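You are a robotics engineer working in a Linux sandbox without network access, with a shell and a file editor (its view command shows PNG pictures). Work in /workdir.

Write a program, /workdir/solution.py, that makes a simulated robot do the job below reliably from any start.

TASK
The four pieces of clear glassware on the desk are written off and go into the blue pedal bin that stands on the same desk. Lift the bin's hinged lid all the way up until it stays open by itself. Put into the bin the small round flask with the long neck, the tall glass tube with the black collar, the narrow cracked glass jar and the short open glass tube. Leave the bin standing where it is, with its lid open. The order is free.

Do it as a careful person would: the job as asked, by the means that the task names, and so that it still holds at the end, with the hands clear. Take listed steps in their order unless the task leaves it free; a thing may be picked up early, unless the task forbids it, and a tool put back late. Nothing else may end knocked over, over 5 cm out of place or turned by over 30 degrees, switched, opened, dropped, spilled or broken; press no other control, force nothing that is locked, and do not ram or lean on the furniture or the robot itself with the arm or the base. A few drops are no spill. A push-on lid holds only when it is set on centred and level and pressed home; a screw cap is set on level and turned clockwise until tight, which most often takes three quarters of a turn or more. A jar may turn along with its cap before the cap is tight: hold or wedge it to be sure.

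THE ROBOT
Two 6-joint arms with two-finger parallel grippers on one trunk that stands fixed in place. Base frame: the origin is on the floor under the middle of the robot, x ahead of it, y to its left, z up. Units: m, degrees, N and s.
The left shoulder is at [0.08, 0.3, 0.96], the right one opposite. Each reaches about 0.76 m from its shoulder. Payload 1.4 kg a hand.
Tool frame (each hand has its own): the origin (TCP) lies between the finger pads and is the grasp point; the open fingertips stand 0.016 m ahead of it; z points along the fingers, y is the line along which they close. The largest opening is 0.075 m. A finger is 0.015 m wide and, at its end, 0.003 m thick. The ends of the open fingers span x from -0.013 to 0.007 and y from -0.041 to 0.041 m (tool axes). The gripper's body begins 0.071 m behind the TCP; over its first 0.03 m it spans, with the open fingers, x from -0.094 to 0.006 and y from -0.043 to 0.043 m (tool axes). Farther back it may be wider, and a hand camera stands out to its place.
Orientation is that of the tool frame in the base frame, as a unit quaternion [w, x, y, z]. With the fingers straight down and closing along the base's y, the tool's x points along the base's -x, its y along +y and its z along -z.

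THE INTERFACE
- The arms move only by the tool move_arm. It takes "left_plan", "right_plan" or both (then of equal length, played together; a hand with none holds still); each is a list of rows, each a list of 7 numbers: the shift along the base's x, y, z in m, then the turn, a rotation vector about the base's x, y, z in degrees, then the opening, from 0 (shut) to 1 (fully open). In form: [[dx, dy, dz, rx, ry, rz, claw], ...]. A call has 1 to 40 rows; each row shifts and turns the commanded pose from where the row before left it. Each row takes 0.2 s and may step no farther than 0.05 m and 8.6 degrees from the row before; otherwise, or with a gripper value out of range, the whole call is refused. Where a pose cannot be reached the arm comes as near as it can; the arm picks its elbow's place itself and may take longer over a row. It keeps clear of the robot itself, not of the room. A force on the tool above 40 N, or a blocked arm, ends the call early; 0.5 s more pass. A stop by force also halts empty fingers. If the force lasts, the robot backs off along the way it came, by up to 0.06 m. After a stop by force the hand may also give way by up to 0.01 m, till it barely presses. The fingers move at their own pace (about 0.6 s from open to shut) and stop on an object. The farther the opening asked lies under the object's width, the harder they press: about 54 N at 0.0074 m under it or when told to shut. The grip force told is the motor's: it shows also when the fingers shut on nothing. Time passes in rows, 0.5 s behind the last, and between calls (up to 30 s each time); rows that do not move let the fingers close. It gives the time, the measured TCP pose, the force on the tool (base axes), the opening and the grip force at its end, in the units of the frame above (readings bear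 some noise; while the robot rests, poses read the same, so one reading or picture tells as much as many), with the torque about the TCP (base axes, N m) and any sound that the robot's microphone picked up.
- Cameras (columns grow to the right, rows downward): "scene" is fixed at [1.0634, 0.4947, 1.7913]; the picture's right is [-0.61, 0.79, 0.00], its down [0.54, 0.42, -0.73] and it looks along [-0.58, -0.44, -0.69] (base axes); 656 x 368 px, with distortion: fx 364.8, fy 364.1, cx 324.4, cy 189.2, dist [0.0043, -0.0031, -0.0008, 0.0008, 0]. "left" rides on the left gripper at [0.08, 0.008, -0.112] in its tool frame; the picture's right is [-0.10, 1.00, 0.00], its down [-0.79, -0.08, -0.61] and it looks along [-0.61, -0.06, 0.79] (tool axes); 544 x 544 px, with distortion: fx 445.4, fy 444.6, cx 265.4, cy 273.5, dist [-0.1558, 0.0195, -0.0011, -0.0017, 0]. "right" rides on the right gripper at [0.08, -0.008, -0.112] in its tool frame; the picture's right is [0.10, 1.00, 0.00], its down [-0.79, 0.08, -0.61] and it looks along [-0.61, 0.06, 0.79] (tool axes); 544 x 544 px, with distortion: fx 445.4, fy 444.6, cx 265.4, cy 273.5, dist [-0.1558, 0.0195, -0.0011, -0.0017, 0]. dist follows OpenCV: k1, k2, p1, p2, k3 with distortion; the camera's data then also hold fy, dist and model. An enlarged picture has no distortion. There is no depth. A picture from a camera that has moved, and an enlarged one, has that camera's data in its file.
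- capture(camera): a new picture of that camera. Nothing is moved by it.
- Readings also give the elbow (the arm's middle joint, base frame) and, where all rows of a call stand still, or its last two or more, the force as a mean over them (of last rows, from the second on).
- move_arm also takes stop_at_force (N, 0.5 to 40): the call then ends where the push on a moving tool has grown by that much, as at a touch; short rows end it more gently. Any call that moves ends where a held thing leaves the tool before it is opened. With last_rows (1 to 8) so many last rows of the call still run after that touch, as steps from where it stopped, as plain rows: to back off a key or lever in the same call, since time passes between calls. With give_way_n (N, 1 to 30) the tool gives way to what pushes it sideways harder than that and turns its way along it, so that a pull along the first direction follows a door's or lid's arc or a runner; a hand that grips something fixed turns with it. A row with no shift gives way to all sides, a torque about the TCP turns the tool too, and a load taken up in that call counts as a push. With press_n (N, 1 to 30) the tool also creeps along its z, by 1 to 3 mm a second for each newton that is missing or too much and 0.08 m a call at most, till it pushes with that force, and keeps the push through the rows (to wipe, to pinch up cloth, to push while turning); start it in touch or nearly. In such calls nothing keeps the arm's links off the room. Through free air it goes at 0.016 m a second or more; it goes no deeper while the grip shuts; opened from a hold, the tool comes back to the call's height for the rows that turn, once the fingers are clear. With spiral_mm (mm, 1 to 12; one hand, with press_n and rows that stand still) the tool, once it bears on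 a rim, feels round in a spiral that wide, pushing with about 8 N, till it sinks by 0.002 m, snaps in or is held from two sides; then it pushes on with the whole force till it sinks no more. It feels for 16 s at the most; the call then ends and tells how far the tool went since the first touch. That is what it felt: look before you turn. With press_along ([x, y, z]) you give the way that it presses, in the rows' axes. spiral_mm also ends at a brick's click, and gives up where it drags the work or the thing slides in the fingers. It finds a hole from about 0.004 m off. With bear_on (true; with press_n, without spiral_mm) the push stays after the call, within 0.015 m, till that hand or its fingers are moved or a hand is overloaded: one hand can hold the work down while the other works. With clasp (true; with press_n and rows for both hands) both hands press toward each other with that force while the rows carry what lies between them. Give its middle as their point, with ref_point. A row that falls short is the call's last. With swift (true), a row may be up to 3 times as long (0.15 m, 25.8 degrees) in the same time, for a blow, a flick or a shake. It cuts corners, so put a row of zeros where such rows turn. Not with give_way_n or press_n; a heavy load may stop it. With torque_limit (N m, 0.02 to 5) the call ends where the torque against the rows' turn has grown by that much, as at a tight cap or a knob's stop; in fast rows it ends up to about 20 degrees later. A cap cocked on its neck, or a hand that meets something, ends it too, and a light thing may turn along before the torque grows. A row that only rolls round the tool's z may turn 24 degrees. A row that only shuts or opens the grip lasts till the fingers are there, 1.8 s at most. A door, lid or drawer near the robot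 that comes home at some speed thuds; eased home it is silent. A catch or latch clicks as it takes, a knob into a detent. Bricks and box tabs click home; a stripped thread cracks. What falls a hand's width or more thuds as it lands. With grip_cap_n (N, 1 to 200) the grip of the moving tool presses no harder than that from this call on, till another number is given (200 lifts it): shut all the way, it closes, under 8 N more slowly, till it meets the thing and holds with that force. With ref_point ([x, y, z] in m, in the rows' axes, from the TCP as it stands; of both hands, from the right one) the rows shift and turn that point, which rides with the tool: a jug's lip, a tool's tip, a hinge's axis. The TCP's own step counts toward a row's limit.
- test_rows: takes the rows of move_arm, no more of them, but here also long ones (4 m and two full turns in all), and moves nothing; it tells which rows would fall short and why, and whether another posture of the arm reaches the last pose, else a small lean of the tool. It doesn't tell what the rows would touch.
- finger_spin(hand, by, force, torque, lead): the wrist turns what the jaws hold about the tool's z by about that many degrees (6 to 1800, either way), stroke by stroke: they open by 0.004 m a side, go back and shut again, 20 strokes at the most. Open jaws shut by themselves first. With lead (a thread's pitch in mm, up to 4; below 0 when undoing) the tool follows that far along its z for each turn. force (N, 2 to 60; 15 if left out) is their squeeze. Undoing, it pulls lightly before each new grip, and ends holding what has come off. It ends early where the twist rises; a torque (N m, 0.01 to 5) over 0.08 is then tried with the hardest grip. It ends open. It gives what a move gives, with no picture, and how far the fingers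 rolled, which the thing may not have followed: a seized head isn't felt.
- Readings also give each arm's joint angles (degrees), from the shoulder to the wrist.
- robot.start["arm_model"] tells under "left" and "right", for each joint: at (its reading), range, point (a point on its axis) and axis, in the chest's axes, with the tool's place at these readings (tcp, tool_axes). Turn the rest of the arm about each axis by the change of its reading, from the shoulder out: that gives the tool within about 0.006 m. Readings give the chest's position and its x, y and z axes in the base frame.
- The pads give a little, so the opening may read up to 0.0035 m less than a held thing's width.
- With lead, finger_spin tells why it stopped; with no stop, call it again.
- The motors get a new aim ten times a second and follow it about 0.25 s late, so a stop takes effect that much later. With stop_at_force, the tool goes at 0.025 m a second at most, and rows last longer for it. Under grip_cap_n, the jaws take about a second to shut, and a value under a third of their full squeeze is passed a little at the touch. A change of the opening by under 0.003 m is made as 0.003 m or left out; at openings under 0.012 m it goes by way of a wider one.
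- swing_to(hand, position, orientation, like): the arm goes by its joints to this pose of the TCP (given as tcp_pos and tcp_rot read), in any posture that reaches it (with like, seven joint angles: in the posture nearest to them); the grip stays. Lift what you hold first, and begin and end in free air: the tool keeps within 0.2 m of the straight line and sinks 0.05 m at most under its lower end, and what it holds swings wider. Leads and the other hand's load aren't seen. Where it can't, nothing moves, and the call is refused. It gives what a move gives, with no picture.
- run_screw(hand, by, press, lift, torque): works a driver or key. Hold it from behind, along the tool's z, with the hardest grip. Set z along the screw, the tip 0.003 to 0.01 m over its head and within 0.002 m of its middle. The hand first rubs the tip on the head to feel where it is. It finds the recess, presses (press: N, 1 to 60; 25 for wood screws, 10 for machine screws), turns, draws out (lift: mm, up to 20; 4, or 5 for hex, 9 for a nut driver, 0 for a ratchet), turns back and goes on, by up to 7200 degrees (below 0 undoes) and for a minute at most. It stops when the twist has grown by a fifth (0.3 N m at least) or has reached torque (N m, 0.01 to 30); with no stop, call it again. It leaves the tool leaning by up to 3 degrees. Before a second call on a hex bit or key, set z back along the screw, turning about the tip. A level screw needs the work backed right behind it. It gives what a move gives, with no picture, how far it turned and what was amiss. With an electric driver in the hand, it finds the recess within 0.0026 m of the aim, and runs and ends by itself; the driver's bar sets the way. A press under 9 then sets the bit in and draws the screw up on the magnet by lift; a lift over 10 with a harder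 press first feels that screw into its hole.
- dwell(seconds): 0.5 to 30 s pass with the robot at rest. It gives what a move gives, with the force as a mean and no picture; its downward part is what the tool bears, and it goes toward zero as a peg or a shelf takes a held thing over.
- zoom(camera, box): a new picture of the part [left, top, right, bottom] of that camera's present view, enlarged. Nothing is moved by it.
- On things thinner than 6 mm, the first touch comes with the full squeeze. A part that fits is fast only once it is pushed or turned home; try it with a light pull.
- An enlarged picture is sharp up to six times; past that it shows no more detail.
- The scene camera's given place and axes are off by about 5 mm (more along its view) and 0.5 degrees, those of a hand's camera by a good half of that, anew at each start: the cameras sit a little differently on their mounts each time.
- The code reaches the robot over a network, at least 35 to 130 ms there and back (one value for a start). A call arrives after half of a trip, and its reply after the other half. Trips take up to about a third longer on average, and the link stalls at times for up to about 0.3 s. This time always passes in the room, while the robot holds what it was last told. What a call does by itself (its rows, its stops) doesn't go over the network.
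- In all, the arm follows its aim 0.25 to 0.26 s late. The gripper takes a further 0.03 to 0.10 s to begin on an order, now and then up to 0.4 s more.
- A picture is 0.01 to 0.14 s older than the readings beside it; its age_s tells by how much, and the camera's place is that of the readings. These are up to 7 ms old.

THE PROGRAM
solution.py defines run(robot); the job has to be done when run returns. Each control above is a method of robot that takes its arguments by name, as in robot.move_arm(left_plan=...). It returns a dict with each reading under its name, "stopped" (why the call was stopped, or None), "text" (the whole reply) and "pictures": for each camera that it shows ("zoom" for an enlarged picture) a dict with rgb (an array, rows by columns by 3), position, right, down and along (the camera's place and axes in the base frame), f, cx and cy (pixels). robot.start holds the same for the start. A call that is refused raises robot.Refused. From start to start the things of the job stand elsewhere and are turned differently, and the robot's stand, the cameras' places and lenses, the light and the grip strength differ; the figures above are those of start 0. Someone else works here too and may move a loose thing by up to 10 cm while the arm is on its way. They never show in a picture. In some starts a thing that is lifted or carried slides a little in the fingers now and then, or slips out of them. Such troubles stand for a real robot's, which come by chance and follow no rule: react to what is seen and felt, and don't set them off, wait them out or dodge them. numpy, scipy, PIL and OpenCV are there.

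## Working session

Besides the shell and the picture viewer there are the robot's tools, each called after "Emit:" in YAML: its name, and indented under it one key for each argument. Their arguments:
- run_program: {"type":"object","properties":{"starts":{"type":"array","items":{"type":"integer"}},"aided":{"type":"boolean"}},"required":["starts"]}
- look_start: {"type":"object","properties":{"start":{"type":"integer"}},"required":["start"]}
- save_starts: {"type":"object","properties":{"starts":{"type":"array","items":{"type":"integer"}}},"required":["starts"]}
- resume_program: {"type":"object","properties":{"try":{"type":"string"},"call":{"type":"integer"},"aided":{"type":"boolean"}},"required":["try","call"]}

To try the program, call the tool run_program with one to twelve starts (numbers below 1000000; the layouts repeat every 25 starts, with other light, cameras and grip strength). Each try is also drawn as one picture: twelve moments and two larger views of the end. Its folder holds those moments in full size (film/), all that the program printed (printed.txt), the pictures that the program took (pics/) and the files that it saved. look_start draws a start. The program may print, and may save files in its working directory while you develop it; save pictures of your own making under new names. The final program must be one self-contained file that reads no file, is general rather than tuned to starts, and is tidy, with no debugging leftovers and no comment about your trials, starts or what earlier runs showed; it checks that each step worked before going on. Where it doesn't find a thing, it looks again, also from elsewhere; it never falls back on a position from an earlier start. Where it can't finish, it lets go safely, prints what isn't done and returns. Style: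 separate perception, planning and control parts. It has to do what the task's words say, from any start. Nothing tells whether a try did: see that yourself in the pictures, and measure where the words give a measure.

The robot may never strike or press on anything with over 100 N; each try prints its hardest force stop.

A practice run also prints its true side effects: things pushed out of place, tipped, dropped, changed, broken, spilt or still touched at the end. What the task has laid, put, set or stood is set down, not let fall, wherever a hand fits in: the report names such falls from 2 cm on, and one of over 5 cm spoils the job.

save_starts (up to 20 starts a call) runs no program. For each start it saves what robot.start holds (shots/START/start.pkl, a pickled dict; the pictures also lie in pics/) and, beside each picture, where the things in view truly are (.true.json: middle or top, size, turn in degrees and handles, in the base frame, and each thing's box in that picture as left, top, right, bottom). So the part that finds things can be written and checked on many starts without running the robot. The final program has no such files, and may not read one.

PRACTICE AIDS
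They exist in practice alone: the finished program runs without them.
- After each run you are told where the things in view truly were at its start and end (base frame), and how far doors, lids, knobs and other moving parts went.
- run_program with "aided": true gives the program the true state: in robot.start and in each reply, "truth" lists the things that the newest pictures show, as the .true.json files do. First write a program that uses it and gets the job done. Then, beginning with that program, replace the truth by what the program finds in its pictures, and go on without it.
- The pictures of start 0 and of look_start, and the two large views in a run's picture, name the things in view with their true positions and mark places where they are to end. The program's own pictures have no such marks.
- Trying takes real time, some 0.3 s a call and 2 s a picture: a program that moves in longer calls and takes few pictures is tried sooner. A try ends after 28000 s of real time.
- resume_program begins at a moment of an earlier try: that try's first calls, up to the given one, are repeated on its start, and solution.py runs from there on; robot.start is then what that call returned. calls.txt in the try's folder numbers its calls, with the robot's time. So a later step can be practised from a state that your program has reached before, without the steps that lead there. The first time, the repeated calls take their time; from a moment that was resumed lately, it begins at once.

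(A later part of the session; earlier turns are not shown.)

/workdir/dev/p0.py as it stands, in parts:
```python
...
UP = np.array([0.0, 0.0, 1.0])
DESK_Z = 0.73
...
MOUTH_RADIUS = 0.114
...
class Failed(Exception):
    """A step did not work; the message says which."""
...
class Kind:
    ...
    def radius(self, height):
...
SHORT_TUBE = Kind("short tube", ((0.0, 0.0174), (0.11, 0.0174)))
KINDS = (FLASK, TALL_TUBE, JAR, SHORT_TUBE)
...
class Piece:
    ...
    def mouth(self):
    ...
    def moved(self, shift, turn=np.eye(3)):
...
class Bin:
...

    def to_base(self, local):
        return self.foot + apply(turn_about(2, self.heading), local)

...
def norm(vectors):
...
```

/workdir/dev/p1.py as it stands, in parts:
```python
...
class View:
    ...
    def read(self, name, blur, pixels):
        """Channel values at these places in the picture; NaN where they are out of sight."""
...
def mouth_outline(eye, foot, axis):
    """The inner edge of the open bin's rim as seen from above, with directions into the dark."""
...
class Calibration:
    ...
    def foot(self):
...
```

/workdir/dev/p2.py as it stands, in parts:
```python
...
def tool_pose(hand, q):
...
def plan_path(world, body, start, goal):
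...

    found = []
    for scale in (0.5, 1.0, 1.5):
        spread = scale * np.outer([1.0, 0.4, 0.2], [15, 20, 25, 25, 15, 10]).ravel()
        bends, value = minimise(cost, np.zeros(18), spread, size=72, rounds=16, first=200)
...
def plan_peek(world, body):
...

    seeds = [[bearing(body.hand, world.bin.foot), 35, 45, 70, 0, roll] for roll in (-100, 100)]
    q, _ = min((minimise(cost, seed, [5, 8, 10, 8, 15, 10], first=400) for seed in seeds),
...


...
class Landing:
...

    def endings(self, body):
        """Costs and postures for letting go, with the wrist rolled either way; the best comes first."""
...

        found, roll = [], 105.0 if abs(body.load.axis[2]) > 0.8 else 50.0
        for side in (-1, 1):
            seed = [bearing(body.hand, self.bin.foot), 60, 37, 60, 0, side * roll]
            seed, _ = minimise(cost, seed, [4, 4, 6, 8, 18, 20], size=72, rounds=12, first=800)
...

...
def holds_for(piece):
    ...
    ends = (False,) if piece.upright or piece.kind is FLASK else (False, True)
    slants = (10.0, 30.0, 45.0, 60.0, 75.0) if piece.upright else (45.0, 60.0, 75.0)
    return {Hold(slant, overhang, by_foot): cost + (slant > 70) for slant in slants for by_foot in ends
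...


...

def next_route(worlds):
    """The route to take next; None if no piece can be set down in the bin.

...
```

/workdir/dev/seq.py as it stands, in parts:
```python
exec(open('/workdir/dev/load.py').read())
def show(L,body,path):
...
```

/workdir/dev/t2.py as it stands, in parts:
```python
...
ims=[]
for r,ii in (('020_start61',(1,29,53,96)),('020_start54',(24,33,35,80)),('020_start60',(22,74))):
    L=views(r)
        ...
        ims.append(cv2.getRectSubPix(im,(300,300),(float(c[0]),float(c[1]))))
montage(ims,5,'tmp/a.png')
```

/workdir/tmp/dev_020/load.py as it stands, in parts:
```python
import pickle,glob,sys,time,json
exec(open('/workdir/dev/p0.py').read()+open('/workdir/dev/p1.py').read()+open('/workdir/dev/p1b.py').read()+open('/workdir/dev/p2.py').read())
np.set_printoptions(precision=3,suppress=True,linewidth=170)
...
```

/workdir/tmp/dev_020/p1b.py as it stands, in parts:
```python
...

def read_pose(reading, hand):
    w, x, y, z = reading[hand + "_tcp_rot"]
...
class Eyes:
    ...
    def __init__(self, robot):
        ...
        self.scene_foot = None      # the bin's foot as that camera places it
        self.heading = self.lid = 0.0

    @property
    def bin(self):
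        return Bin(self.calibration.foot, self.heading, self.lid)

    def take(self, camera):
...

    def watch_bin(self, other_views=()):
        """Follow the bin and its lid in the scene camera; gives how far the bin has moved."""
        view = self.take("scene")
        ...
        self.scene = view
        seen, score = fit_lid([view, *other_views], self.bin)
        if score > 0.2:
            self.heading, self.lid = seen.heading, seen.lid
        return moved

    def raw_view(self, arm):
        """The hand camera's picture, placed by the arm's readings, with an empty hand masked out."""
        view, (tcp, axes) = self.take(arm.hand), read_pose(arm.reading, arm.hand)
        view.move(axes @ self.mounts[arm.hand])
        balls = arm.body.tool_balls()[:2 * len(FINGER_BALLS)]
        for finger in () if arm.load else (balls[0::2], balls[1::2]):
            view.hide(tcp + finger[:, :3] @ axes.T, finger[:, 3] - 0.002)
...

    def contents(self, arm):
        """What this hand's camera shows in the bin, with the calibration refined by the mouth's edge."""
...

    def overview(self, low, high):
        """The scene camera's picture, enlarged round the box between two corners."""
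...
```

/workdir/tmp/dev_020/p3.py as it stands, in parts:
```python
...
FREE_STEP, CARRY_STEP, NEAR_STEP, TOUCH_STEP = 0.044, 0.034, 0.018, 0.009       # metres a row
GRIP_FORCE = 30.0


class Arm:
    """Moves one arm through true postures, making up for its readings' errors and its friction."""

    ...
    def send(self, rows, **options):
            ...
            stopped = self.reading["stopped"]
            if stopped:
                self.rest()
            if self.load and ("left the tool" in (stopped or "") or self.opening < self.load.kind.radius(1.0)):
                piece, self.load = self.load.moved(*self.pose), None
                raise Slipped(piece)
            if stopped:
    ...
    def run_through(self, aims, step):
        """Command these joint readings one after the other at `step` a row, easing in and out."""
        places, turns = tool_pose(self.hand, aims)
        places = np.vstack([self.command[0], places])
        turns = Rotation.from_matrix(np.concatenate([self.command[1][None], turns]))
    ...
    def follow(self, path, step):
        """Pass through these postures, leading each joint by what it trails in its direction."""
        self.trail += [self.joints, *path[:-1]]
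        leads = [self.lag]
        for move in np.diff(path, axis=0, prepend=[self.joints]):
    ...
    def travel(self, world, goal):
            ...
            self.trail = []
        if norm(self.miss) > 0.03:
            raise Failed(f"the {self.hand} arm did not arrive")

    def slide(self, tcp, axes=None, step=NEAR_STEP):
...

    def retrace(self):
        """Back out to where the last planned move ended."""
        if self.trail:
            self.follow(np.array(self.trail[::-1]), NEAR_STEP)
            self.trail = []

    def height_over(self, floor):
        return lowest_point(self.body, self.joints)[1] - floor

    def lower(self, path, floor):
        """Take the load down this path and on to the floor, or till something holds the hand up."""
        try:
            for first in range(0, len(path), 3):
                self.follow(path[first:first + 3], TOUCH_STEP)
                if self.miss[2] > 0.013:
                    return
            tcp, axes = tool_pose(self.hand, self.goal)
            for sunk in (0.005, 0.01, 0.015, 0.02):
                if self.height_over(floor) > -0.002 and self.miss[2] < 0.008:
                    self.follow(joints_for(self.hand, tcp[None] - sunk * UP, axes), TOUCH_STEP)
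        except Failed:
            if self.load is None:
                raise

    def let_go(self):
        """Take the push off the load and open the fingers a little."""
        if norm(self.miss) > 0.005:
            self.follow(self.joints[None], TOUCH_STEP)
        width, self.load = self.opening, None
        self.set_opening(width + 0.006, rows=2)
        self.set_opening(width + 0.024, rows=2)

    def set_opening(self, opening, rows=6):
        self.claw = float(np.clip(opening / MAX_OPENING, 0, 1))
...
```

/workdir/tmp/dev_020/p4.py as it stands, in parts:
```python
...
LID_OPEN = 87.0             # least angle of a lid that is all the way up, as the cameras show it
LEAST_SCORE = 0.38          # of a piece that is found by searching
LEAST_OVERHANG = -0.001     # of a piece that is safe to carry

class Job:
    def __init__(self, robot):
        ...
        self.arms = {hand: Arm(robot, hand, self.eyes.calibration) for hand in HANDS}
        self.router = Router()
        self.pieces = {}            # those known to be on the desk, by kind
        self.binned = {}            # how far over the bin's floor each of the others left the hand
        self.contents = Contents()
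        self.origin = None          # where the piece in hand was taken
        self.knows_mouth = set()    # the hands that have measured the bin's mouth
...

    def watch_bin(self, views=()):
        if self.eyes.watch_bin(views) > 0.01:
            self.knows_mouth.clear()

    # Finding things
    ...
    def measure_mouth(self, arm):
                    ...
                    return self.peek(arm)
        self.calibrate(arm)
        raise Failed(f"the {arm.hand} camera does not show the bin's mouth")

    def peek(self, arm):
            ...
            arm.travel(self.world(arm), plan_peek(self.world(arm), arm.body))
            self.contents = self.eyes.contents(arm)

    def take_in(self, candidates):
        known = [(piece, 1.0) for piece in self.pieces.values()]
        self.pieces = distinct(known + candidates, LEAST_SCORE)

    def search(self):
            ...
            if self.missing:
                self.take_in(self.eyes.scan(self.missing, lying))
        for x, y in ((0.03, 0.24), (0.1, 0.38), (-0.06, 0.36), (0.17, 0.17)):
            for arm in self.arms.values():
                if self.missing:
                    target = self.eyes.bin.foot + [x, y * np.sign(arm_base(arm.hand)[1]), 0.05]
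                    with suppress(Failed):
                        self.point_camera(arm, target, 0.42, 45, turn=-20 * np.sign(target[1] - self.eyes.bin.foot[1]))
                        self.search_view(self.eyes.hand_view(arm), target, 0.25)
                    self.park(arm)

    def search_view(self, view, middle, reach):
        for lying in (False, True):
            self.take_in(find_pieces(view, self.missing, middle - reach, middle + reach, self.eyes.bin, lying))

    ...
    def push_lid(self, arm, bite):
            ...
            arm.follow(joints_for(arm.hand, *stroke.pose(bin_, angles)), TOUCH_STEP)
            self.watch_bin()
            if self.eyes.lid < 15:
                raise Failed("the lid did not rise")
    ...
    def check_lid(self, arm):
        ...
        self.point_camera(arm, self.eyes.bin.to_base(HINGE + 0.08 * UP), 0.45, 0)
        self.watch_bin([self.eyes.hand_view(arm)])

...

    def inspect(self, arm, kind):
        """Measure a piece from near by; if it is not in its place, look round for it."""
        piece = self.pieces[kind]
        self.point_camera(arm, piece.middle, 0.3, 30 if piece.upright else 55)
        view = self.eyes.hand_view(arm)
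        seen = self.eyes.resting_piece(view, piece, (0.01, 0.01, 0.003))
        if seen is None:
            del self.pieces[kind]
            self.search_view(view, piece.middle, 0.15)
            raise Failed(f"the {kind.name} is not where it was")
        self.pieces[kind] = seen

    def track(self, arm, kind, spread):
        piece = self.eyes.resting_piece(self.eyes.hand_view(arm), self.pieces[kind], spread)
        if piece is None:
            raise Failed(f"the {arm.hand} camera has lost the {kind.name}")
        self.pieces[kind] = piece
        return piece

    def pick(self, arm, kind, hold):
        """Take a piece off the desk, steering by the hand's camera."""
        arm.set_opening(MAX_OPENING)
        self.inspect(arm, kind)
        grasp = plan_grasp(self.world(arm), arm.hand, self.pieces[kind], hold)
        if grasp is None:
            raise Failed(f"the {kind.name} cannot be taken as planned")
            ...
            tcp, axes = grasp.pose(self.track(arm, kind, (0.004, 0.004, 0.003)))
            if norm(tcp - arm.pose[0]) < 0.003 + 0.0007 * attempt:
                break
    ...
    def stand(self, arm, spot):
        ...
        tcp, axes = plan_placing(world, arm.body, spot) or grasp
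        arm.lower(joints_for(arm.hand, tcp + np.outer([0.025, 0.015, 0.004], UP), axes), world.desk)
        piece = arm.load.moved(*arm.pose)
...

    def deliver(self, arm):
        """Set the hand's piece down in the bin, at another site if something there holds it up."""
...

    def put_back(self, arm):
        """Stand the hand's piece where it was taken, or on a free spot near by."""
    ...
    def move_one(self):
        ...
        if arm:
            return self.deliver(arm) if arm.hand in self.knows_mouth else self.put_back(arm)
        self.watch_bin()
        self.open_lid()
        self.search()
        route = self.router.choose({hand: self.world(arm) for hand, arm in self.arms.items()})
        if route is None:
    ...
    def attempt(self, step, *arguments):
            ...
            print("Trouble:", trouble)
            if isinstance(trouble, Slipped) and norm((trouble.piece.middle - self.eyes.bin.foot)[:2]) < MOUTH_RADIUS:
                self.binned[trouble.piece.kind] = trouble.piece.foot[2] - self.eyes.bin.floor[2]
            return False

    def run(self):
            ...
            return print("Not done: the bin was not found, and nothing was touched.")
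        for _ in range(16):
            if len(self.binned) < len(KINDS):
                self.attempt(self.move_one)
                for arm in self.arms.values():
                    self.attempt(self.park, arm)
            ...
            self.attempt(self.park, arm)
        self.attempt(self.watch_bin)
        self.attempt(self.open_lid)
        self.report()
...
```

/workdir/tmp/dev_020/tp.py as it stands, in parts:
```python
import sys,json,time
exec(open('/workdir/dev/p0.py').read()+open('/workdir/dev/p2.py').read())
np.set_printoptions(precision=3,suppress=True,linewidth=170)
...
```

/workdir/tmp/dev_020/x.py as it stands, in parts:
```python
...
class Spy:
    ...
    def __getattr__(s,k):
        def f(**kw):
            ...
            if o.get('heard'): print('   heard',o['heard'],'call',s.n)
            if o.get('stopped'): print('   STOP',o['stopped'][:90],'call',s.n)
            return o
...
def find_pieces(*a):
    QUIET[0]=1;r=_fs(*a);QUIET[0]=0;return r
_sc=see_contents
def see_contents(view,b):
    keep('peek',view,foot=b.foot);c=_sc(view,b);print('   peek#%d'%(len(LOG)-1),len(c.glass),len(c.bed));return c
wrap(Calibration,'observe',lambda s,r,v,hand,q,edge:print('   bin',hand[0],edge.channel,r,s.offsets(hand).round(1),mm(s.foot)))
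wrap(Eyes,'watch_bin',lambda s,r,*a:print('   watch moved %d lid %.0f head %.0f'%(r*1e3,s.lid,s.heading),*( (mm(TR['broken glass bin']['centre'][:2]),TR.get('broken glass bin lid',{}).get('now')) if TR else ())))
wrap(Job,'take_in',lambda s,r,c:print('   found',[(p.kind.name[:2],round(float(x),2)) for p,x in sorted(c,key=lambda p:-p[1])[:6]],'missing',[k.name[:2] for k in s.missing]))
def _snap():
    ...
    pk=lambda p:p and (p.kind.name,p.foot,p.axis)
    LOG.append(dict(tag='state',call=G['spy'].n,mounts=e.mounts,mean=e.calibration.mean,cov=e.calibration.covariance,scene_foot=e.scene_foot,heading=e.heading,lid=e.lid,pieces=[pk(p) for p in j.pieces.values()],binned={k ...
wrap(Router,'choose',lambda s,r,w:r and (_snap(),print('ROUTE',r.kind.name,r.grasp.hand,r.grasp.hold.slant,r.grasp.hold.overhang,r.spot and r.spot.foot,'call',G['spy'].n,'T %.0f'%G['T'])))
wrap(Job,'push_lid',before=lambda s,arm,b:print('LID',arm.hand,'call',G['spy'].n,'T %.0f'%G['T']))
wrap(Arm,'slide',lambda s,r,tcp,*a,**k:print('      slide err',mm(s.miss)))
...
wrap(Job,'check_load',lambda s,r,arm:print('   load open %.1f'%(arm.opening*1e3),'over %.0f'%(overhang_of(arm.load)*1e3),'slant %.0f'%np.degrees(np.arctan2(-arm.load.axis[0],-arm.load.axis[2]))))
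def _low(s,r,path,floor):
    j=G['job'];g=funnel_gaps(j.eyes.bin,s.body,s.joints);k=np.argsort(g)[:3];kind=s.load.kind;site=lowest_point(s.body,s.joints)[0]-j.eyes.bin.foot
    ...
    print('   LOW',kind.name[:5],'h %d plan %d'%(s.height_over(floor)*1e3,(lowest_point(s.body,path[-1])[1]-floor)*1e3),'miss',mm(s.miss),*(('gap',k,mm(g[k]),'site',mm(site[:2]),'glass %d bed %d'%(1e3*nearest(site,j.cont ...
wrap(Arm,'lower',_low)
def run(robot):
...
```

```bash
cd /workdir && cat > dev/t.py <<'E'
exec(open('/workdir/dev/seq.py').read())
for xy in ((.59,0),(.59,0.05)):
  b=Bin(np.array([*xy,DESK_Z]),0,94);L=Landing(b)
  for sl in (10,30,38,45,52,60):
    for oh in (.001,.007):
        body=Hold(sl,oh).body('left',SHORT_TUBE);c,q=L.endings(body)[0];c2,path=L.way_to(body,q)
        print(sl,oh,'c %.0f %.0f'%(c,c2),L.allows(body,q),show(L,body,path))
for s in (3,19,24,4,5):
    b,ps=layout(s);b=replace(b,lid=94);p=[p for p in ps if p.kind is SHORT_TUBE][0]
    print(s,p.foot.round(2),[(sl,(lambda g:g and round(float(g.cost),1))(plan_grasp(world_of(b,ps,'left'),'left',p,Hold(sl,.001)))) for sl in (10,30,45,60)])
E
OPENBLAS_NUM_THREADS=1 python3 dev/t.py
```

```text
10 0.001 c 104 334 True play  9 h31 t28 g-1/ 4/99 q2 24 r 114.. 114 ( 56 -37)
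10 0.007 c 123 327 True play 10 h35 t27 g-0/ 3/99 q2 24 r 114.. 113 ( 55 -28)
30 0.001 c 132 173 True play 10 h41 t18 g 2/ 3/99 q2 24 r  49..  44 ( 32 -77)
30 0.007 c 277 506 True play  8 h43 t37 g-1/ 3/99 q2 24 r  67.. 108 ( 67 -40)
38 0.001 c 113 207 True play 10 h40 t13 g 0/ 3/99 q2 24 r -44.. -44 ( 69  11)
38 0.007 c 190 249 True play  9 h45 t14 g 1/ 3/99 q2 26 r -46.. -46 ( 68  10)
45 0.001 c 111 147 True play 10 h40 t12 g 3/ 3/99 q2 29 r  66..  45 ( 23 -54)
45 0.007 c 186 237 True play  9 h45 t13 g 3/ 3/99 q2 28 r  72..  46 ( 24 -52)
52 0.001 c 115 152 True play 10 h40 t13 g 3/ 3/99 q2 29 r -49.. -46 ( 46   7)
52 0.007 c 193 243 True play  9 h45 t14 g 3/ 3/99 q2 28 r -53.. -48 ( 45   8)
60 0.001 c 132 171 True play 10 h41 t16 g 3/ 3/99 q2 29 r -49.. -43 ( 31  11)
60 0.007 c 216 268 True play 10 h46 t17 g 3/ 3/99 q2 28 r -52.. -43 ( 31   9)
10 0.001 c 41 116 True play 11 h18 t21 g 1/ 7/99 q2 25 r 114.. 114 ( 43 -16)
10 0.007 c 47 160 True play 11 h23 t20 g-1/ 6/99 q2 27 r 114.. 114 ( 41 -15)
30 0.001 c 44 158 True play 10 h29 t13 g-1/ 5/99 q2 24 r -46.. -46 ( 71  16)
30 0.007 c 57 77 True play 10 h33 t14 g 5/ 4/99 q2 28 r  64..  52 ( 27 -66)
38 0.001 c 41 56 True play 11 h29 t10 g 5/ 5/99 q2 30 r  71..  49 ( 25 -55)
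38 0.007 c 55 74 True play 11 h32 t11 g 4/ 4/99 q2 30 r  72..  51 ( 27 -51)
45 0.001 c 42 57 True play 11 h29 t10 g 5/ 5/99 q2 31 r  69..  47 ( 21 -43)
45 0.007 c 55 75 True play 11 h33 t12 g 4/ 4/99 q2 30 r  74..  53 ( 20 -43)
52 0.001 c 44 60 True play 12 h30 t12 g 5/ 5/99 q2 31 r  67..  47 (  8 -38)
52 0.007 c 60 80 True play 11 h34 t13 g 4/ 4/99 q2 31 r  68..  47 (  9 -36)
60 0.001 c 54 71 True play 12 h31 t17 g 5/ 4/99 q2 32 r -56.. -49 ( 20  24)
60 0.007 c 75 97 True play 11 h35 t19 g 4/ 3/99 q2 32 r -56.. -47 ( 21  17)
3 [0.74 0.32 0.73] [(10, None), (30, None), (45, None), (60, 0.0)]
19 [0.73 0.29 0.73] [(10, None), (30, None), (45, None), (60, 0.0)]
24 [0.47 0.22 0.73] [(10, 4.3), (30, 0.0), (45, 0.0), (60, 0.3)]
4 [0.63 0.28 0.73] [(10, None), (30, 0.0), (45, 0.2), (60, 1.4)]
5 [0.66 0.37 0.73] [(10, None), (30, None), (45, 0.1), (60, 0.2)]
```

```bash
cd /workdir && cat > dev/t.py <<'E'
exec(open('/workdir/dev/load.py').read())
ims=[]
for r in ('020_start61','020_start54','020_start60'):
    L=views(r);foot=[e['foot'] for e in L if e['tag']=='peek'][0];last=None
    for i,e in enumerate(L):
        if e['tag']=='fit' and e['fit'][0][2]>1.05:
            v=e['view']
            if last is not None and norm(v.place-last)<.02: continue
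            last=v.place;im=img(v);dots(im,v,mouth_outline(v.place,foot,UP)[0],r=2);cv2.putText(im,r[-2:]+' #%d'%i,(5,25),0,.9,(0,255,255),2);ims.append(im)
montage(ims[:15],5,'tmp/a.png',w=300)
E
OPENBLAS_NUM_THREADS=1 python3 dev/t.py
```

```text
(no output)
```

View /workdir/tmp/a.png

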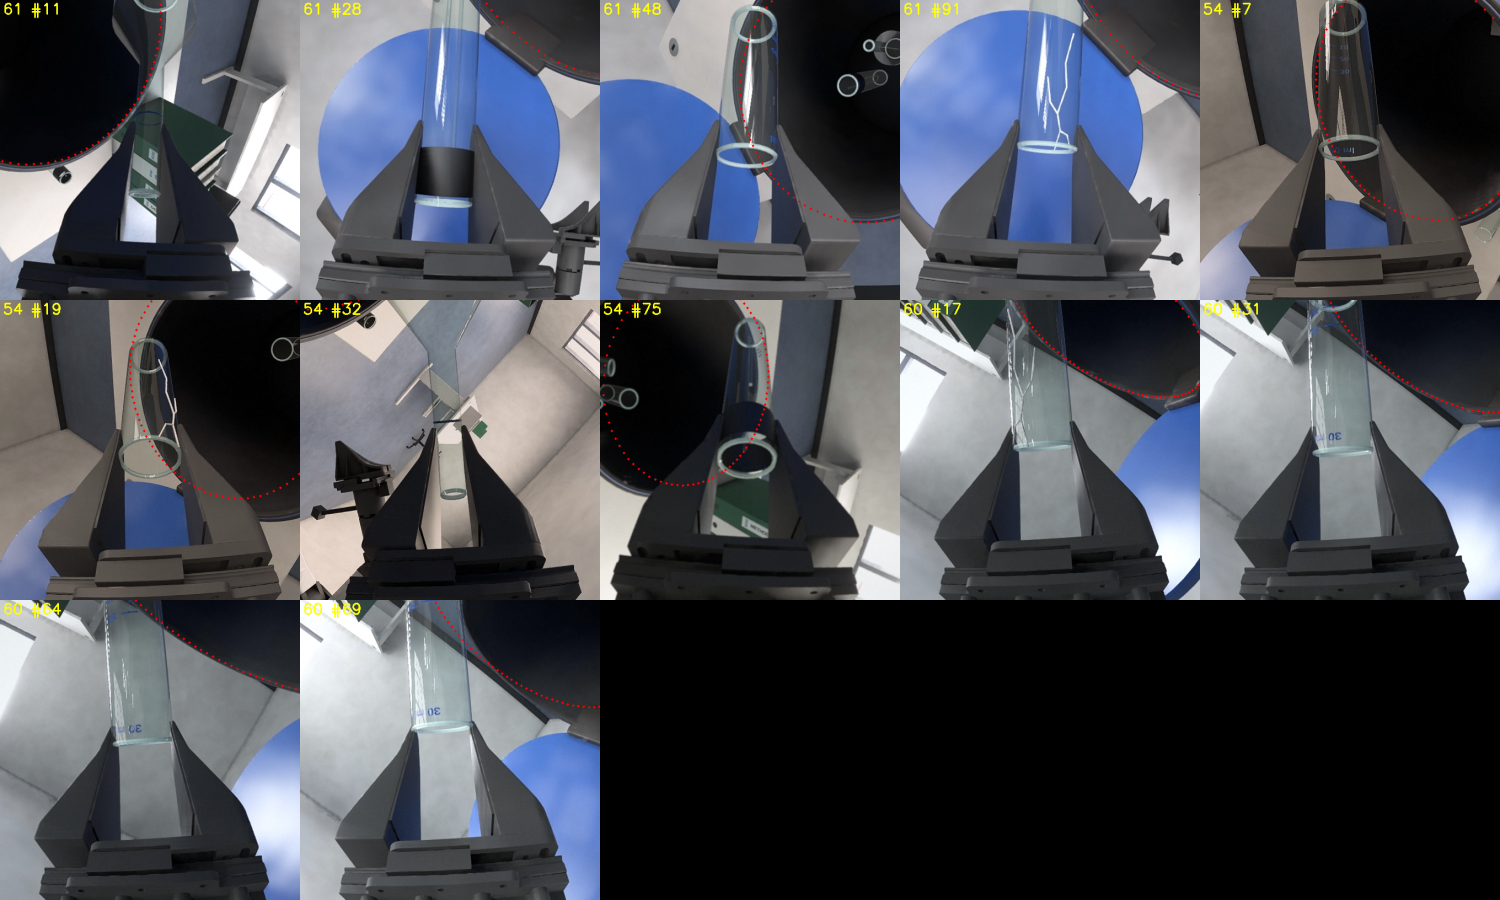

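```bash
cd /workdir && cat > dev/e.py <<'E'
exec(open('/workdir/dev/ed.py').read())
P='/workdir/dev/p2.py'
sub(P,[("(10.0, 30.0, 45.0, 60.0, 75.0) if piece.upright else (45.0, 60.0, 75.0)","(36.0, 48.0, 60.0, 75.0) if piece.upright else (48.0, 60.0, 75.0)"),
("        found, roll = [], 105.0 if abs(body.load.axis[2]) > 0.8 else 50.0\n        for side in (-1, 1):\n","        found = []\n        for roll in (-50, 50):\n"),("0, side * roll]","0, roll]")])
P='/workdir/dev/p1b.py'
sub(P,[("        self.heading = self.lid = 0.0\n","        self.heading = self.lid = 0.0\n        self.contents = {}          # the pieces in the bin by kind, measured from its foot\n"),
("        return Bin(self.calibration.foot, self.heading, self.lid)\n","        foot = self.calibration.foot\n        return Bin(foot, self.heading, self.lid, tuple(piece.moved(foot) for piece in self.contents.values()))\n"),
("    def watch_bin(self, other_views=()):\n        \"\"\"Follow the bin and its lid in the scene camera; gives how far the bin has moved.\"\"\"","    def watch_bin(self):\n        \"\"\"Follow the bin in the scene camera; gives how far it has moved.\"\"\""),
("""        seen, score = fit_lid([view, *other_views], self.bin)
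        if score > 0.2:
            self.heading, self.lid = seen.heading, seen.lid
        return moved
""",'''        return moved

    def watch_lid(self, *other_views):
        """Measure the lid in the latest scene picture and these others."""
        seen, score = fit_lid([self.scene, *other_views], self.bin)
        if score > 0.2:
            self.heading, self.lid = seen.heading, seen.lid
'''),
(between(P,'    def contents(self, arm):','    def overview('),
'''    def expect_in_bin(self, piece):
        self.contents[piece.kind] = piece.moved(-self.bin.foot)

    def look_into_bin(self, arm):
        """Find the bin's contents with this hand's camera; one that does not show keeps its place."""
        view = self.sight_bin(arm, MOUTH_EDGE) or self.hand_view(arm)
        bin_, candidates = self.bin, []
        for piece in bin_.contents:
            found = [fit_resting(view, piece, (0.008, 0.008, 0.002), 2.0 if piece.upright else 6.0)]
            for lying in (False, True):
                if max(score for _, score in found) < SURE_SCORE:
                    found += find_pieces(view, [piece.kind], bin_.covers, bin_.floor, (0.1, 0.1), lying)
            candidates += [(seen, score + 0.2 * np.exp(-norm(seen.middle - piece.middle) / 0.03))
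                           for seen, score in found]
        for piece in distinct(view.place, candidates, LEAST_SCORE).values():
            self.expect_in_bin(piece)

    @staticmethod
    def resting_piece(view, guesses, spread):
        """The guess that this view bears out best, in its true place; None if it shows none of them."""
        seen, score = max((fit_resting(view, piece, spread, 1.2 if piece.upright else 6.0) for piece in guesses),
                          key=lambda fit: fit[1])
        return seen if score > 0.8 * LEAST_SCORE else None

    def held_piece(self, arm):
        """How the hand's piece sits now, in the tool frame; None if the picture does not tell."""
        view, (tcp, axes) = self.hand_view(arm), arm.pose
        piece, fits = arm.load.moved(tcp, axes), []
        outward = piece.axis * np.sign((piece.middle - tcp) @ piece.axis)
        for slid in (0.0, 0.012, 0.024, 0.036, -0.012):
            seen, score = fit_held(view, piece.moved(slid * outward), tcp, axes)
            if overhang_of(held(seen, tcp, axes)) > -0.012:
                fits.append((seen, score - 4 * norm(seen.middle - piece.middle)))
                if score > SURE_SCORE:
                    break
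        seen, score = max(fits, key=lambda fit: fit[1], default=(None, 0.0))
        return held(seen, tcp, axes) if score > LEAST_SCORE else None

    def find_on_desk(self, view, kinds, middle, reach, lying):
        """Scored candidates for these pieces round a place on the desk."""
        bin_ = self.bin
        found = find_pieces(view, kinds, lambda places: ~bin_.covers(places),
                            np.array([*middle[:2], bin_.foot[2]]), reach, lying)
        return [(piece, score - 0.2 * lying) for piece, score in found]

    def scan(self, kinds, lying):
        """Candidates for these pieces from enlarged scene pictures of the desk round the bin."""
        found, reach = [], np.array([0.2, 0.13, 0.0])
        for y in (-0.36, -0.12, 0.12, 0.36):
            middle = self.bin.foot + [0.05, y, 0.0]
            view = self.overview(middle - reach - 0.03 * UP, middle + reach + 0.17 * UP)
            found += self.find_on_desk(view, kinds, middle, reach[:2], lying)
        return found

'''),
("def read_pose(reading, hand):","LEAST_SCORE, SURE_SCORE = 0.5, 0.85     # of a piece that shows, and of one that is beyond doubt\n\n\ndef read_pose(reading, hand):")])
sub('/workdir/dev/p0.py',[("    def to_base(self, local):","    def covers(self, points):\n        return norm((points - self.foot)[..., :2]) < MOUTH_RADIUS\n\n    def to_base(self, local):")])
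P='/workdir/dev/p3.py'
sub(P,[("GRIP_FORCE = 30.0\n","""GRIP_FORCE = 30.0
LEAST_ELBOW = 20.0          # a straighter arm is beyond what the robot follows
DRAW_IN = np.array([0.0, -0.489, 1.0, -0.511, 0.0, 0.0])    # bends the elbow, with the wrist kept in line
SINK = np.array([0.0, 110.0, 0.0, -110.0, 0.0, 0.0])        # lowers the tool, per metre
"""),
("""            if stopped:
                self.rest()
""","""            if stopped:
                self.rest()
            elif "out of reach" in self.reading["text"]:
                self.command = read_pose(self.reading, self.hand)
"""),
("        places, turns = tool_pose(self.hand, aims)\n","        places, turns = tool_pose(self.hand, aims + np.maximum(LEAST_ELBOW - aims[:, 2:3], 0) * DRAW_IN)\n"),
("        self.trail += [self.joints, *path[:-1]]\n","        self.trail += [self.goal, *path[:-1]]\n"),
("""        if norm(self.miss) > 0.03:
""","""        if norm(self.miss) > 0.03:
            self.rest()
"""),
(between(P,'    def retrace(self):','    def set_opening('),
'''    def retrace(self):
        """Back out to where the last planned move ended."""
        if self.trail:
            trail = np.array(self.trail)
            here = norm(tool_pose(self.hand, trail)[0] - self.pose[0]).argmin()
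            try:
                self.follow(trail[here::-1], TOUCH_STEP)
            finally:
                self.trail = list(trail[:here + 1]) if self.reading["stopped"] else []

    def level(self, q=None):
        """The height of the load's lowest point, now or in these postures."""
        return lowest_point(self.body, self.joints if q is None else q)[1]

    def lower(self, path, level):
        """Take the load down this path and on to this level, or till something holds the hand up."""
        stages = [path[first:first + 3] for first in range(0, len(path), 3)]
        for stage in stages + [path[-1:] + sunk * SINK for sunk in (0.004, 0.008, 0.012, 0.016)]:
            if self.level() < level or self.miss[2] > 0.013:
                return
            self.follow(stage, TOUCH_STEP)

    def let_go(self):
        """Take the push off the load and open the fingers a little."""
        if self.miss[2] > 0.005:
            self.follow(self.goal[None] - (self.miss[2] - 0.003) * SINK, TOUCH_STEP)
        width, opening, self.load = self.opening, released(self.body).opening, None
        self.set_opening(width + 0.005, rows=2)
        self.set_opening(opening, rows=2)

''')])
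P='/workdir/dev/p4.py'
sub(P,[("LEAST_SCORE = 0.38          # of a piece that is found by searching\nLEAST_OVERHANG = -0.001 ","LEAST_OVERHANG = -0.004 "),
("        self.router = Router()\n",""),
("how far over the bin's floor each of the others left the hand\n        self.contents = Contents()\n","how far each of the others had to fall in the bin\n"),
("""    def watch_bin(self, views=()):
        if self.eyes.watch_bin(views) > 0.01:
            self.knows_mouth.clear()
""","""    def watch_bin(self):
        if self.eyes.watch_bin() > 0.012:
            self.knows_mouth.clear()

    def watch_lid(self, *other_views):
        self.watch_bin()
        self.eyes.watch_lid(*other_views)
"""),
("            self.contents = self.eyes.contents(arm)\n","            self.eyes.look_into_bin(arm)\n"),
("""    def take_in(self, candidates):
        known = [(piece, 1.0) for piece in self.pieces.values()]
        self.pieces = distinct(known + candidates, LEAST_SCORE)
""","""    def take_in(self, view, candidates):
        known = [(piece, 5.0) for piece in self.pieces.values()]
        self.pieces = distinct(view.place, known + candidates, LEAST_SCORE)
"""),
("self.take_in(self.eyes.scan(self.missing, lying))","self.take_in(self.eyes.scene, self.eyes.scan(self.missing, lying))"),
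("self.take_in(find_pieces(view, self.missing, middle - reach, middle + reach, self.eyes.bin, lying))","self.take_in(view, self.eyes.find_on_desk(view, self.missing, middle, (reach, reach), lying))"),
("            self.watch_bin()\n            if self.eyes.lid < 15:","            self.watch_lid()\n            if self.eyes.lid < 15:"),
("self.watch_bin([self.eyes.hand_view(arm)])","self.watch_lid(self.eyes.hand_view(arm))"),
("                self.calibrate(arm)\n                self.watch_bin()\n","                self.calibrate(arm)\n                self.watch_lid()\n"),
(between(P,'    def inspect(','    def pick('),
'''    def inspect(self, arm, kind):
        """Measure a piece from near by; if it is not in its place, look round for it."""
        piece = self.pieces[kind]
        self.point_camera(arm, piece.middle, 0.3, 30 if piece.upright else 55)
        view = self.eyes.hand_view(arm)
        alike = [other for other in KINDS if other.radius(0.0) == kind.radius(0.0) and other not in self.binned]
        seen = self.eyes.resting_piece(view, [replace(piece, kind=other) for other in alike], (0.01, 0.01, 0.003))
        del self.pieces[kind]
        if seen is None:
            self.search_view(view, piece.middle, 0.15)
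            raise Failed(f"the {kind.name} is not where it was")
        if seen.kind in self.pieces:
            self.pieces[kind] = replace(self.pieces[seen.kind], kind=kind)
        self.pieces[seen.kind] = seen
        if seen.kind is not kind:
            raise Failed(f"the {seen.kind.name} was taken for the {kind.name}")

    def track(self, arm, kind, spread):
        piece = self.eyes.resting_piece(self.eyes.hand_view(arm), [self.pieces[kind]], spread)
        if piece is None:
            raise Failed(f"the {arm.hand} camera has lost the {kind.name}")
        self.pieces[kind] = piece
        return piece

'''),
("< 0.003 + 0.0007 * attempt","< 0.0025 + 0.0008 * attempt"),
("np.outer([0.025, 0.015, 0.004], UP), axes), world.desk)","np.outer([0.025, 0.015, 0.004], UP), axes), world.desk - 0.002)"),
(between(P,'    def deliver(','    def put_back('),
'''    def set_in(self, arm):
        """Take the hand's piece down into the bin and let go of it there."""
        kind = arm.load.kind
        arm.travel(self.world(arm), plan_descent(self.eyes.bin, arm.body)[1][0])
        self.watch_bin()
        if arm.hand not in self.knows_mouth:
            raise Failed("the bin has been moved")
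        self.check_load(arm)
        landing, path = plan_descent(self.eyes.bin, arm.body)
        levels = arm.level(path)
        clear = max(np.sum(levels > landing.bin.floor[2] + STANDING_HEIGHT), 2)
        arm.travel(self.world(arm), path[0])
        arm.follow(path[1:clear], NEAR_STEP)
        arm.lower(path[clear:], landing.stop_level(levels[-1]))
        fall, end = landing.fall(arm.body, arm.joints), lowest_point(arm.body, arm.joints)[0]
        if not landing.takes(fall):
            raise Failed(f"the {kind.name} has stopped {1000 * fall:.0f} mm from where it was to stand")
        arm.let_go()
        self.binned[kind] = max(fall, 0.0)
        self.eyes.expect_in_bin(Piece(kind, np.array([*end[:2], landing.level - DROOP])))

    def deliver(self, arm):
        """Set the hand's piece down in the bin and look in; failing that, stand it on the desk again."""
        for _ in range(2):
            if arm.load and arm.hand in self.knows_mouth:
                self.attempt(self.set_in, arm)
                arm.retrace()
        if arm.load:
            self.put_back(arm)
        self.watch_bin()
        self.peek(arm)

'''),
("""            return self.deliver(arm) if arm.hand in self.knows_mouth else self.put_back(arm)
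        self.watch_bin()
""","""            return self.deliver(arm)
        self.watch_lid()
"""),
("self.router.choose(","next_route("),
("""        for arm in self.arms.values():
            arm.follow(np.linspace(arm.joints, PARKED, 30), FREE_STEP)
            arm.trail = []
        self.watch_bin()
        self.take_in(self.eyes.scan(KINDS))
""","""        for arm in self.arms.values():
            if self.eyes.scene is None:
                arm.follow(np.linspace(arm.joints, PARKED, 30), FREE_STEP)
                arm.trail = []
            else:
                self.park(arm)
        self.watch_lid()
        self.take_in(self.eyes.scene, self.eyes.scan(self.missing, lying=False))
"""),
("""            if isinstance(trouble, Slipped) and norm((trouble.piece.middle - self.eyes.bin.foot)[:2]) < MOUTH_RADIUS:
                self.binned[trouble.piece.kind] = trouble.piece.foot[2] - self.eyes.bin.floor[2]
""","""            if isinstance(trouble, Slipped) and self.eyes.bin.covers(trouble.piece.middle):
                piece, floor = trouble.piece, self.eyes.bin.floor[2]
                self.binned[piece.kind] = min(piece.foot[2], piece.mouth[2]) - floor
                self.eyes.expect_in_bin(Piece(piece.kind, np.array([*piece.middle[:2], floor])))
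"""),
("""        for _ in range(16):
            if len(self.binned) < len(KINDS):
                self.attempt(self.move_one)
""","""        failures = 0
        for _ in range(20):
            if len(self.binned) < len(KINDS) and failures < 8:
                failures += not self.attempt(self.move_one)
"""),
("        self.attempt(self.watch_bin)\n","        self.attempt(self.watch_lid)\n"),
("""f"The {kind.name} left the hand {1000 * max(self.binned[kind], 0):.0f} mm over the bin's floor.\"""","""f"The {kind.name} is in the bin, let go from {1000 * self.binned[kind]:.0f} mm.\""""),
])
sub('/workdir/dev/p2.py',[("    def endings(self, body):",'''    def stop_level(self, planned):
        """How far down the load is taken: until it bears, where the plan ends near enough for that."""
        if self.support:
            return self.level - 0.012
        return self.level - 0.004 if planned < self.level + 0.012 else planned + 0.002

    def takes(self, fall):
        """Whether a load that has come to rest this high over the landing may be let go."""
        return abs(fall) < 0.01 if self.support else fall < LONGEST_FALL + 0.002

    def endings(self, body):''')])
P='/workdir/dev/x.py'
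sub(P,[(between(P,'_sc=see_contents','wrap(Calibration'),'''def _li(s,arm,f=Eyes.look_into_bin):
    QUIET[0]=1;_hv=s.corrected;vs=[]
    s.corrected=lambda v,a:(vs.append(_hv(v,a)),vs[-1])[1]
    try: f(s,arm)
    finally: del s.corrected;QUIET[0]=0
    keep('peek',vs[-1],foot=s.bin.foot,contents=[(p.kind.name,p.foot,p.axis) for p in s.bin.contents])
    print('   peek#%d'%(len(LOG)-1),[(p.kind.name[:2],mm(p.foot-s.bin.floor),int(np.degrees(np.arccos(min(p.axis[2],1)))),mm(p.middle-true_mid(p.kind)) if TR else '') for p in s.bin.contents])
Eyes.look_into_bin=_li
'''),
("    QUIET[0]=1;r=_fs(*a);QUIET[0]=0;return r","    q=QUIET[0];QUIET[0]=1;r=_fs(*a);QUIET[0]=q;return r"),
("lambda s,r,c:print('   found'","lambda s,r,v,c:print('   found'"),
("contents=j.contents.__dict__","contents=[pk(p) for p in e.contents.values()]"),
(between(P,"wrap(Router,","wrap(Job,'push_lid'"),'''_nr=next_route
def next_route(w):
    r=_nr(w)
    if r: _snap();print('ROUTE',r.kind.name,r.grasp.hand,r.grasp.hold.slant,r.grasp.hold.overhang,r.spot and r.spot.foot,'call',G['spy'].n,'T %.0f'%G['T'])
    return r
wrap(Eyes,'watch_lid',lambda s,r,*a:print('   watch lid %.0f head %.0f'%(s.lid,s.heading)))
'''),
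(between(P,"wrap(Eyes,'watch_bin'","wrap(Job,'take_in'"),"wrap(Eyes,'watch_bin',lambda s,r:r>.0025 and print('   BIN moved %.1f'%(r*1e3),mm(TR['broken glass bin']['centre'][:2]) if TR else ''))\n"),
(between(P,"def _low(","wrap(Arm,'lower'"),'''def _low(s,r,path,level):
    j=G['job'];b=j.eyes.bin;g=funnel_gaps(b,released(s.body),s.joints);k=np.argsort(g)[:3];kind=s.load.kind;site=lowest_point(s.body,s.joints)[0]-b.foot;inb=b.covers(site+b.foot);floor=b.floor[2]+DROOP if inb else b.foot[2]
    if TR: s.robot.capture(camera=s.hand)
    print('   LOW',kind.name[:5],'h %d plan %d'%((s.level()-floor)*1e3,(s.level(path[-1])-floor)*1e3),'miss',mm(s.miss),*(('gap',k,mm(g[k]),'site',mm(site[:2]),'q',s.joints.round()) if inb else ()),'F',s.reading[s.hand+'_force'],'err',mm(s.load.moved(*s.pose).middle-true_mid(kind)) if TR else '','tilt %.0f'%np.degrees(np.arccos(abs((s.pose[1]@s.load.axis)[2]))),'call',G['spy'].n)
'''),
("            if o.get('stopped')","            if 'out of reach' in o.get('text',''): print('   OUT OF REACH call',s.n)\n            if o.get('stopped')")])
E
python3 dev/e.py && ./mk x && python3 -m pyflakes solution.py 2>/dev/null | head; python3 -c "import solution"
```

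```text
2170 solution.py
```

Emit:
run_program:
  starts: [29,28]
  aided: true

```text
start 29: the program ran to its end; ended at 668 s after 263 calls; force stops 1, the hardest at 40 N; side effects: cracked jar was let fall 3 cm into its place; corrosion tube was let fall 3 cm into its place; picture: runs/025_start29/film.png
truly, at the start (base frame, m): broken glass bin lid middle [0.59, 0.049, 1.093], turned to -0.0 degrees (shut 0.0, open 94.0); cracked jar middle [0.514, 0.344, 0.792], turned -144.0 degrees; broken glass bin middle [0.59, 0.05, 0.902], turned 0.0 degrees; volumetric flask middle [0.518, -0.141, 0.81], turned -5.0 degrees; corrosion tube middle [0.63, 0.284, 0.785], turned 66.0 degrees; viscometer tube middle [0.529, -0.306, 0.815], turned 105.0 degrees; broken glass bin pedal middle [0.59, -0.1, 0.769], turned to -0.0 degrees (shut 0.0, open 6.0)
truly, at the end (base frame, m): broken glass bin lid middle [0.59, 0.198, 1.204], turned to 94.0 degrees (shut 0.0, open 94.0); cracked jar middle [0.671, 0.058, 0.819], turned -127.0 degrees; broken glass bin middle [0.59, 0.05, 0.902], turned 0.0 degrees; volumetric flask middle [0.605, 0.115, 0.834], turned 37.0 degrees; corrosion tube middle [0.618, 0.004, 0.809], turned -8.0 degrees; viscometer tube middle [0.568, -0.025, 0.839], turned 88.0 degrees; broken glass bin pedal middle [0.59, -0.1, 0.769], turned to -0.0 degrees (shut 0.0, open 6.0)
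truly, parts that move: broken glass bin lid turns from 0 (shut) to 94 (open) degrees: -0 at the start, -0 to 94 on the way, 94 at the end; broken glass bin pedal turns from 0 (shut) to 6 (open) degrees: -0 at the start, -0 to -0 on the way, -0 at the end
 11] gap [45 44 63] [2, 4, 5] site [24, 60] q [-28.  63.  33.  54. -48. -51.] F [8.7, -6.1, 6.0] err [-3, -2, -3] tilt 5 call 188
   bin l shade True [-0.4  0.3  0.1  0.4 -0.7 -1.8] [589, 49, 729]
   peek#56 [('sh', [26, -44, -1], 1, [-3, -1, -3]), ('cr', [62, 17, 1], 4, [-16, 4, -3]), ('fl', [16, 67, -1], 0, [0, 1, -2])]
   watch lid 94 head 1
ROUTE tall tube with the collar right 48.0 0.032 [ 0.489 -0.201  0.729] call 198 T 536
   fit#58 tall  sc 1.34 moved [-6, -1, -2] tilt 0.6 err [-2, -1, -2]
   fit#59 tall  sc 1.28 moved [2, 0, 0] tilt 0.1 err [0, -1, -2]
      slide err [0, 0, 0]
   fit#60 tall  sc 1.41 moved [2, 0, 0] tilt 0.6 err [2, -1, -2]
      slide err [1, 0, 0]
   fit#61 tall  sc 1.37 moved [2, 0, 0] tilt 0.1 err [4, -2, -2]
   shut 0.03 27.4
      slide err [-3, 0, -7]
   fit#62 tall  sc 1.36 moved [0, 0, -2] tilt 1.4 err [3, -2, -1]
   load open 30.0 over 30 slant 50
   fit#63 tall  sc 1.47 moved [-1, 0, 1] tilt 0.1 err [1, -1, -1]
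   load open 30.0 over 31 slant 50
   LOW tall  h 0 plan 3 miss [2, 0, 3] F [-0.1, 0.2, 3.3] err [1, -1, -1] tilt 1 call 218
      slide err [4, 1, 3]
   watch lid 94 head 1
ROUTE tall tube with the collar left 48.0 0.032 None call 224 T 581
   fit#65 tall  sc 1.11 moved [-6, -4, 1] tilt 0.8 err [-6, -6, 0]
   fit#66 tall  sc 1.25 moved [1, 3, 1] tilt 0.8 err [-4, -3, 2]
      slide err [1, -2, 1]
   fit#67 tall  sc 1.37 moved [1, -1, -1] tilt 1.0 err [-3, -4, 1]
      slide err [0, 1, -1]
   fit#68 tall  sc 1.27 moved [1, 0, 1] tilt 0.5 err [-2, -5, 2]
   shut 0.0307 27.9
      slide err [-1, 2, -7]
   fit#69 tall  sc 1.35 moved [-2, 2, 1] tilt 0.1 err [-4, -1, 2]
   load open 30.7 over 34 slant 48
   fit#70 tall  sc 1.23 moved [-1, 1, 0] tilt 1.7 err [2, -1, 0]
   load open 30.7 over 34 slant 46
   LOW tall  h 16 plan 15 miss [3, -1, 5] gap [23 63 62] [7, 8, 8] site [-21, -79] q [-24.  65.  28.  55.  38.  42.] F [2.8, -1.5, 0.2] err [-2, -3, 0] tilt 3 call 252
   bin l shade False [-0.4  0.3  0.1  0.4 -0.7 -1.8] [589, 49, 729]
   peek#71 [('sh', [26, -43, -1], 1, [-3, 0, -2]), ('cr', [62, 18, 2], 5, [-16, 4, -3]), ('fl', [15, 66, 0], 0, [-1, 0, -1]), ('ta', [-23, -72, 0], 0, [-2, 1, -2])]
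   watch lid 94 head 1
The flask is in the bin, let go from 3 mm.
The tall tube with the collar is in the bin, let go from 17 mm.
The cracked jar is in the bin, let go from 22 mm.
The short tube is in the bin, let go from 30 mm.
The lid stands open.
calls 263 {'move_arm': 1084, 'capture': 95, 'zoom': 10} T 668 cpu 196 t 1388

start 28: the program ran to its end; ended at 525 s after 229 calls; force stops 0; side effects: cracked jar was let fall 2 cm into its place; corrosion tube was let fall 4 cm into its place; viscometer tube was let fall 3 cm into its place; picture: runs/025_start28/film.png
truly, at the start (base frame, m): broken glass bin lid middle [0.59, -0.001, 1.093], turned to -0.0 degrees (shut 0.0, open 94.0); cracked jar middle [0.5, 0.214, 0.792], turned -137.0 degrees; broken glass bin middle [0.59, 0.0, 0.902], turned 0.0 degrees; volumetric flask middle [0.503, -0.203, 0.81], turned 109.0 degrees; corrosion tube middle [0.74, 0.316, 0.785], turned 114.0 degrees; viscometer tube middle [0.571, -0.352, 0.815], turned -51.0 degrees; broken glass bin pedal middle [0.59, -0.15, 0.769], turned to -0.0 degrees (shut 0.0, open 6.0)
truly, at the end (base frame, m): broken glass bin lid middle [0.59, 0.148, 1.204], turned to 94.0 degrees (shut 0.0, open 94.0); cracked jar middle [0.639, 0.014, 0.816], turned -107.0 degrees; broken glass bin middle [0.59, 0.0, 0.902], turned 0.0 degrees; corrosion tube middle [0.603, -0.051, 0.809], turned 34.0 degrees; viscometer tube middle [0.668, -0.036, 0.839], turned -62.0 degrees; broken glass bin pedal middle [0.59, -0.15, 0.769], turned to -0.0 degrees (shut 0.0, open 6.0)
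truly, parts that move: broken glass bin lid turns from 0 (shut) to 94 (open) degrees: -0 at the start, -0 to 94 on the way, 94 at the end; broken glass bin pedal turns from 0 (shut) to 6 (open) degrees: -0 at the start, -0 to -0 on the way, -0 at the end
3]
   fit#30 flask sc 1.21 moved [0, 0, 1] tilt 0.6 err [8, 10, -3]
      slide err [-2, -1, -2]
   fit#31 flask sc 1.47 moved [-1, 2, 0] tilt 0.3 err [7, 12, -3]
      slide err [-1, 0, 0]
   fit#32 flask sc 1.54 moved [0, 0, 0] tilt 0.6 err [8, 12, -2]
   shut 0.015 30.3
      slide err [-3, 0, -6]
   fit#33 flask sc 1.51 moved [-2, -1, -3] tilt 1.6 err [8, 12, -3]
   load open 15.0 over 5 slant 49
   fit#34 flask sc 1.35 moved [0, 1, 1] tilt 0.3 err [6, 13, 0]
   load open 15.0 over 6 slant 49
   LOW flask h 13 plan 12 miss [2, -1, 1] gap [43 45 63] [6, 9, 10] site [9, 68] q [ 30.  69.  20.  49. -31. -35.] F [-2.8, -1.6, -0.7] err [0, 15, -5] tilt 5 call 178
   bin r shade True [ 0.1  0.6  0.6 -2.  -2.1  0.3] [590, 13, 730]
   peek#35 [('sh', [14, -54, 4], 0, [1, 10, 3]), ('cr', [48, 11, 3], 0, [-2, 9, 2]), ('fl', [3, 55, 1], 0, [-1, 7, 0])]
   watch lid 93 head 0
ROUTE tall tube with the collar right 48.0 0.007 None call 187 T 436
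   fit#37 tall  sc 1.11 moved [-15, -7, -8] tilt 0.7 err [4, 6, -10]
   fit#38 tall  sc 1.38 moved [3, -1, 0] tilt 0.5 err [7, 5, -10]
      slide err [0, -1, 7]
   fit#39 tall  sc 1.35 moved [-1, 0, 0] tilt 0.5 err [8, 4, -10]
      slide err [0, -1, 5]
   fit#40 tall  sc 1.32 moved [1, 0, 0] tilt 0.0 err [9, 5, -9]
      slide err [1, 1, 4]
   fit#41 tall  sc 1.29 moved [0, 2, 0] tilt 0.3 err [8, 7, -10]
      slide err [3, -1, 5]
   fit#42 tall  sc 1.26 moved [0, 0, 0] tilt 0.3 err [7, 7, -9]
      slide err [3, -1, 3]
   fit#43 tall  sc 1.32 moved [0, 0, 0] tilt 0.1 err [8, 7, -9]
   shut 0.031 29.7
      slide err [-1, 1, -2]
   fit#44 tall  sc 1.28 moved [2, -1, 0] tilt 3.0 err [5, 7, -9]
   load open 31.0 over 3 slant 52
   fit#45 tall  sc 1.52 moved [0, 0, 1] tilt 1.5 err [5, 5, -9]
   load open 31.0 over 5 slant 53
   LOW tall  h 14 plan 14 miss [0, 0, 0] gap [23 54 64] [10, 10, 11] site [73, -40] q [32. 63. 31. 39. 36. 32.] F [-0.9, 0.4, -0.2] err [1, 8, -8] tilt 4 call 220
   bin r shade True [ 0.2  0.5  0.6 -1.9 -2.1  0.4] [590, 13, 730]
   peek#46 [('sh', [14, -54, 5], 0, [1, 10, 4]), ('cr', [47, 10, 4], 0, [-2, 8, 4]), ('fl', [3, 55, 1], 0, [-1, 6, 0]), ('ta', [77, -38, 3], 0, [-1, 11, 1])]
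   watch lid 93 head 0
The flask is in the bin, let go from 13 mm.
The tall tube with the collar is in the bin, let go from 14 mm.
The cracked jar is in the bin, let go from 32 mm.
The short tube is in the bin, let go from 40 mm.
The lid stands open.
calls 229 {'move_arm': 784, 'capture': 79, 'zoom': 12} T 524 cpu 147 t 1027
```

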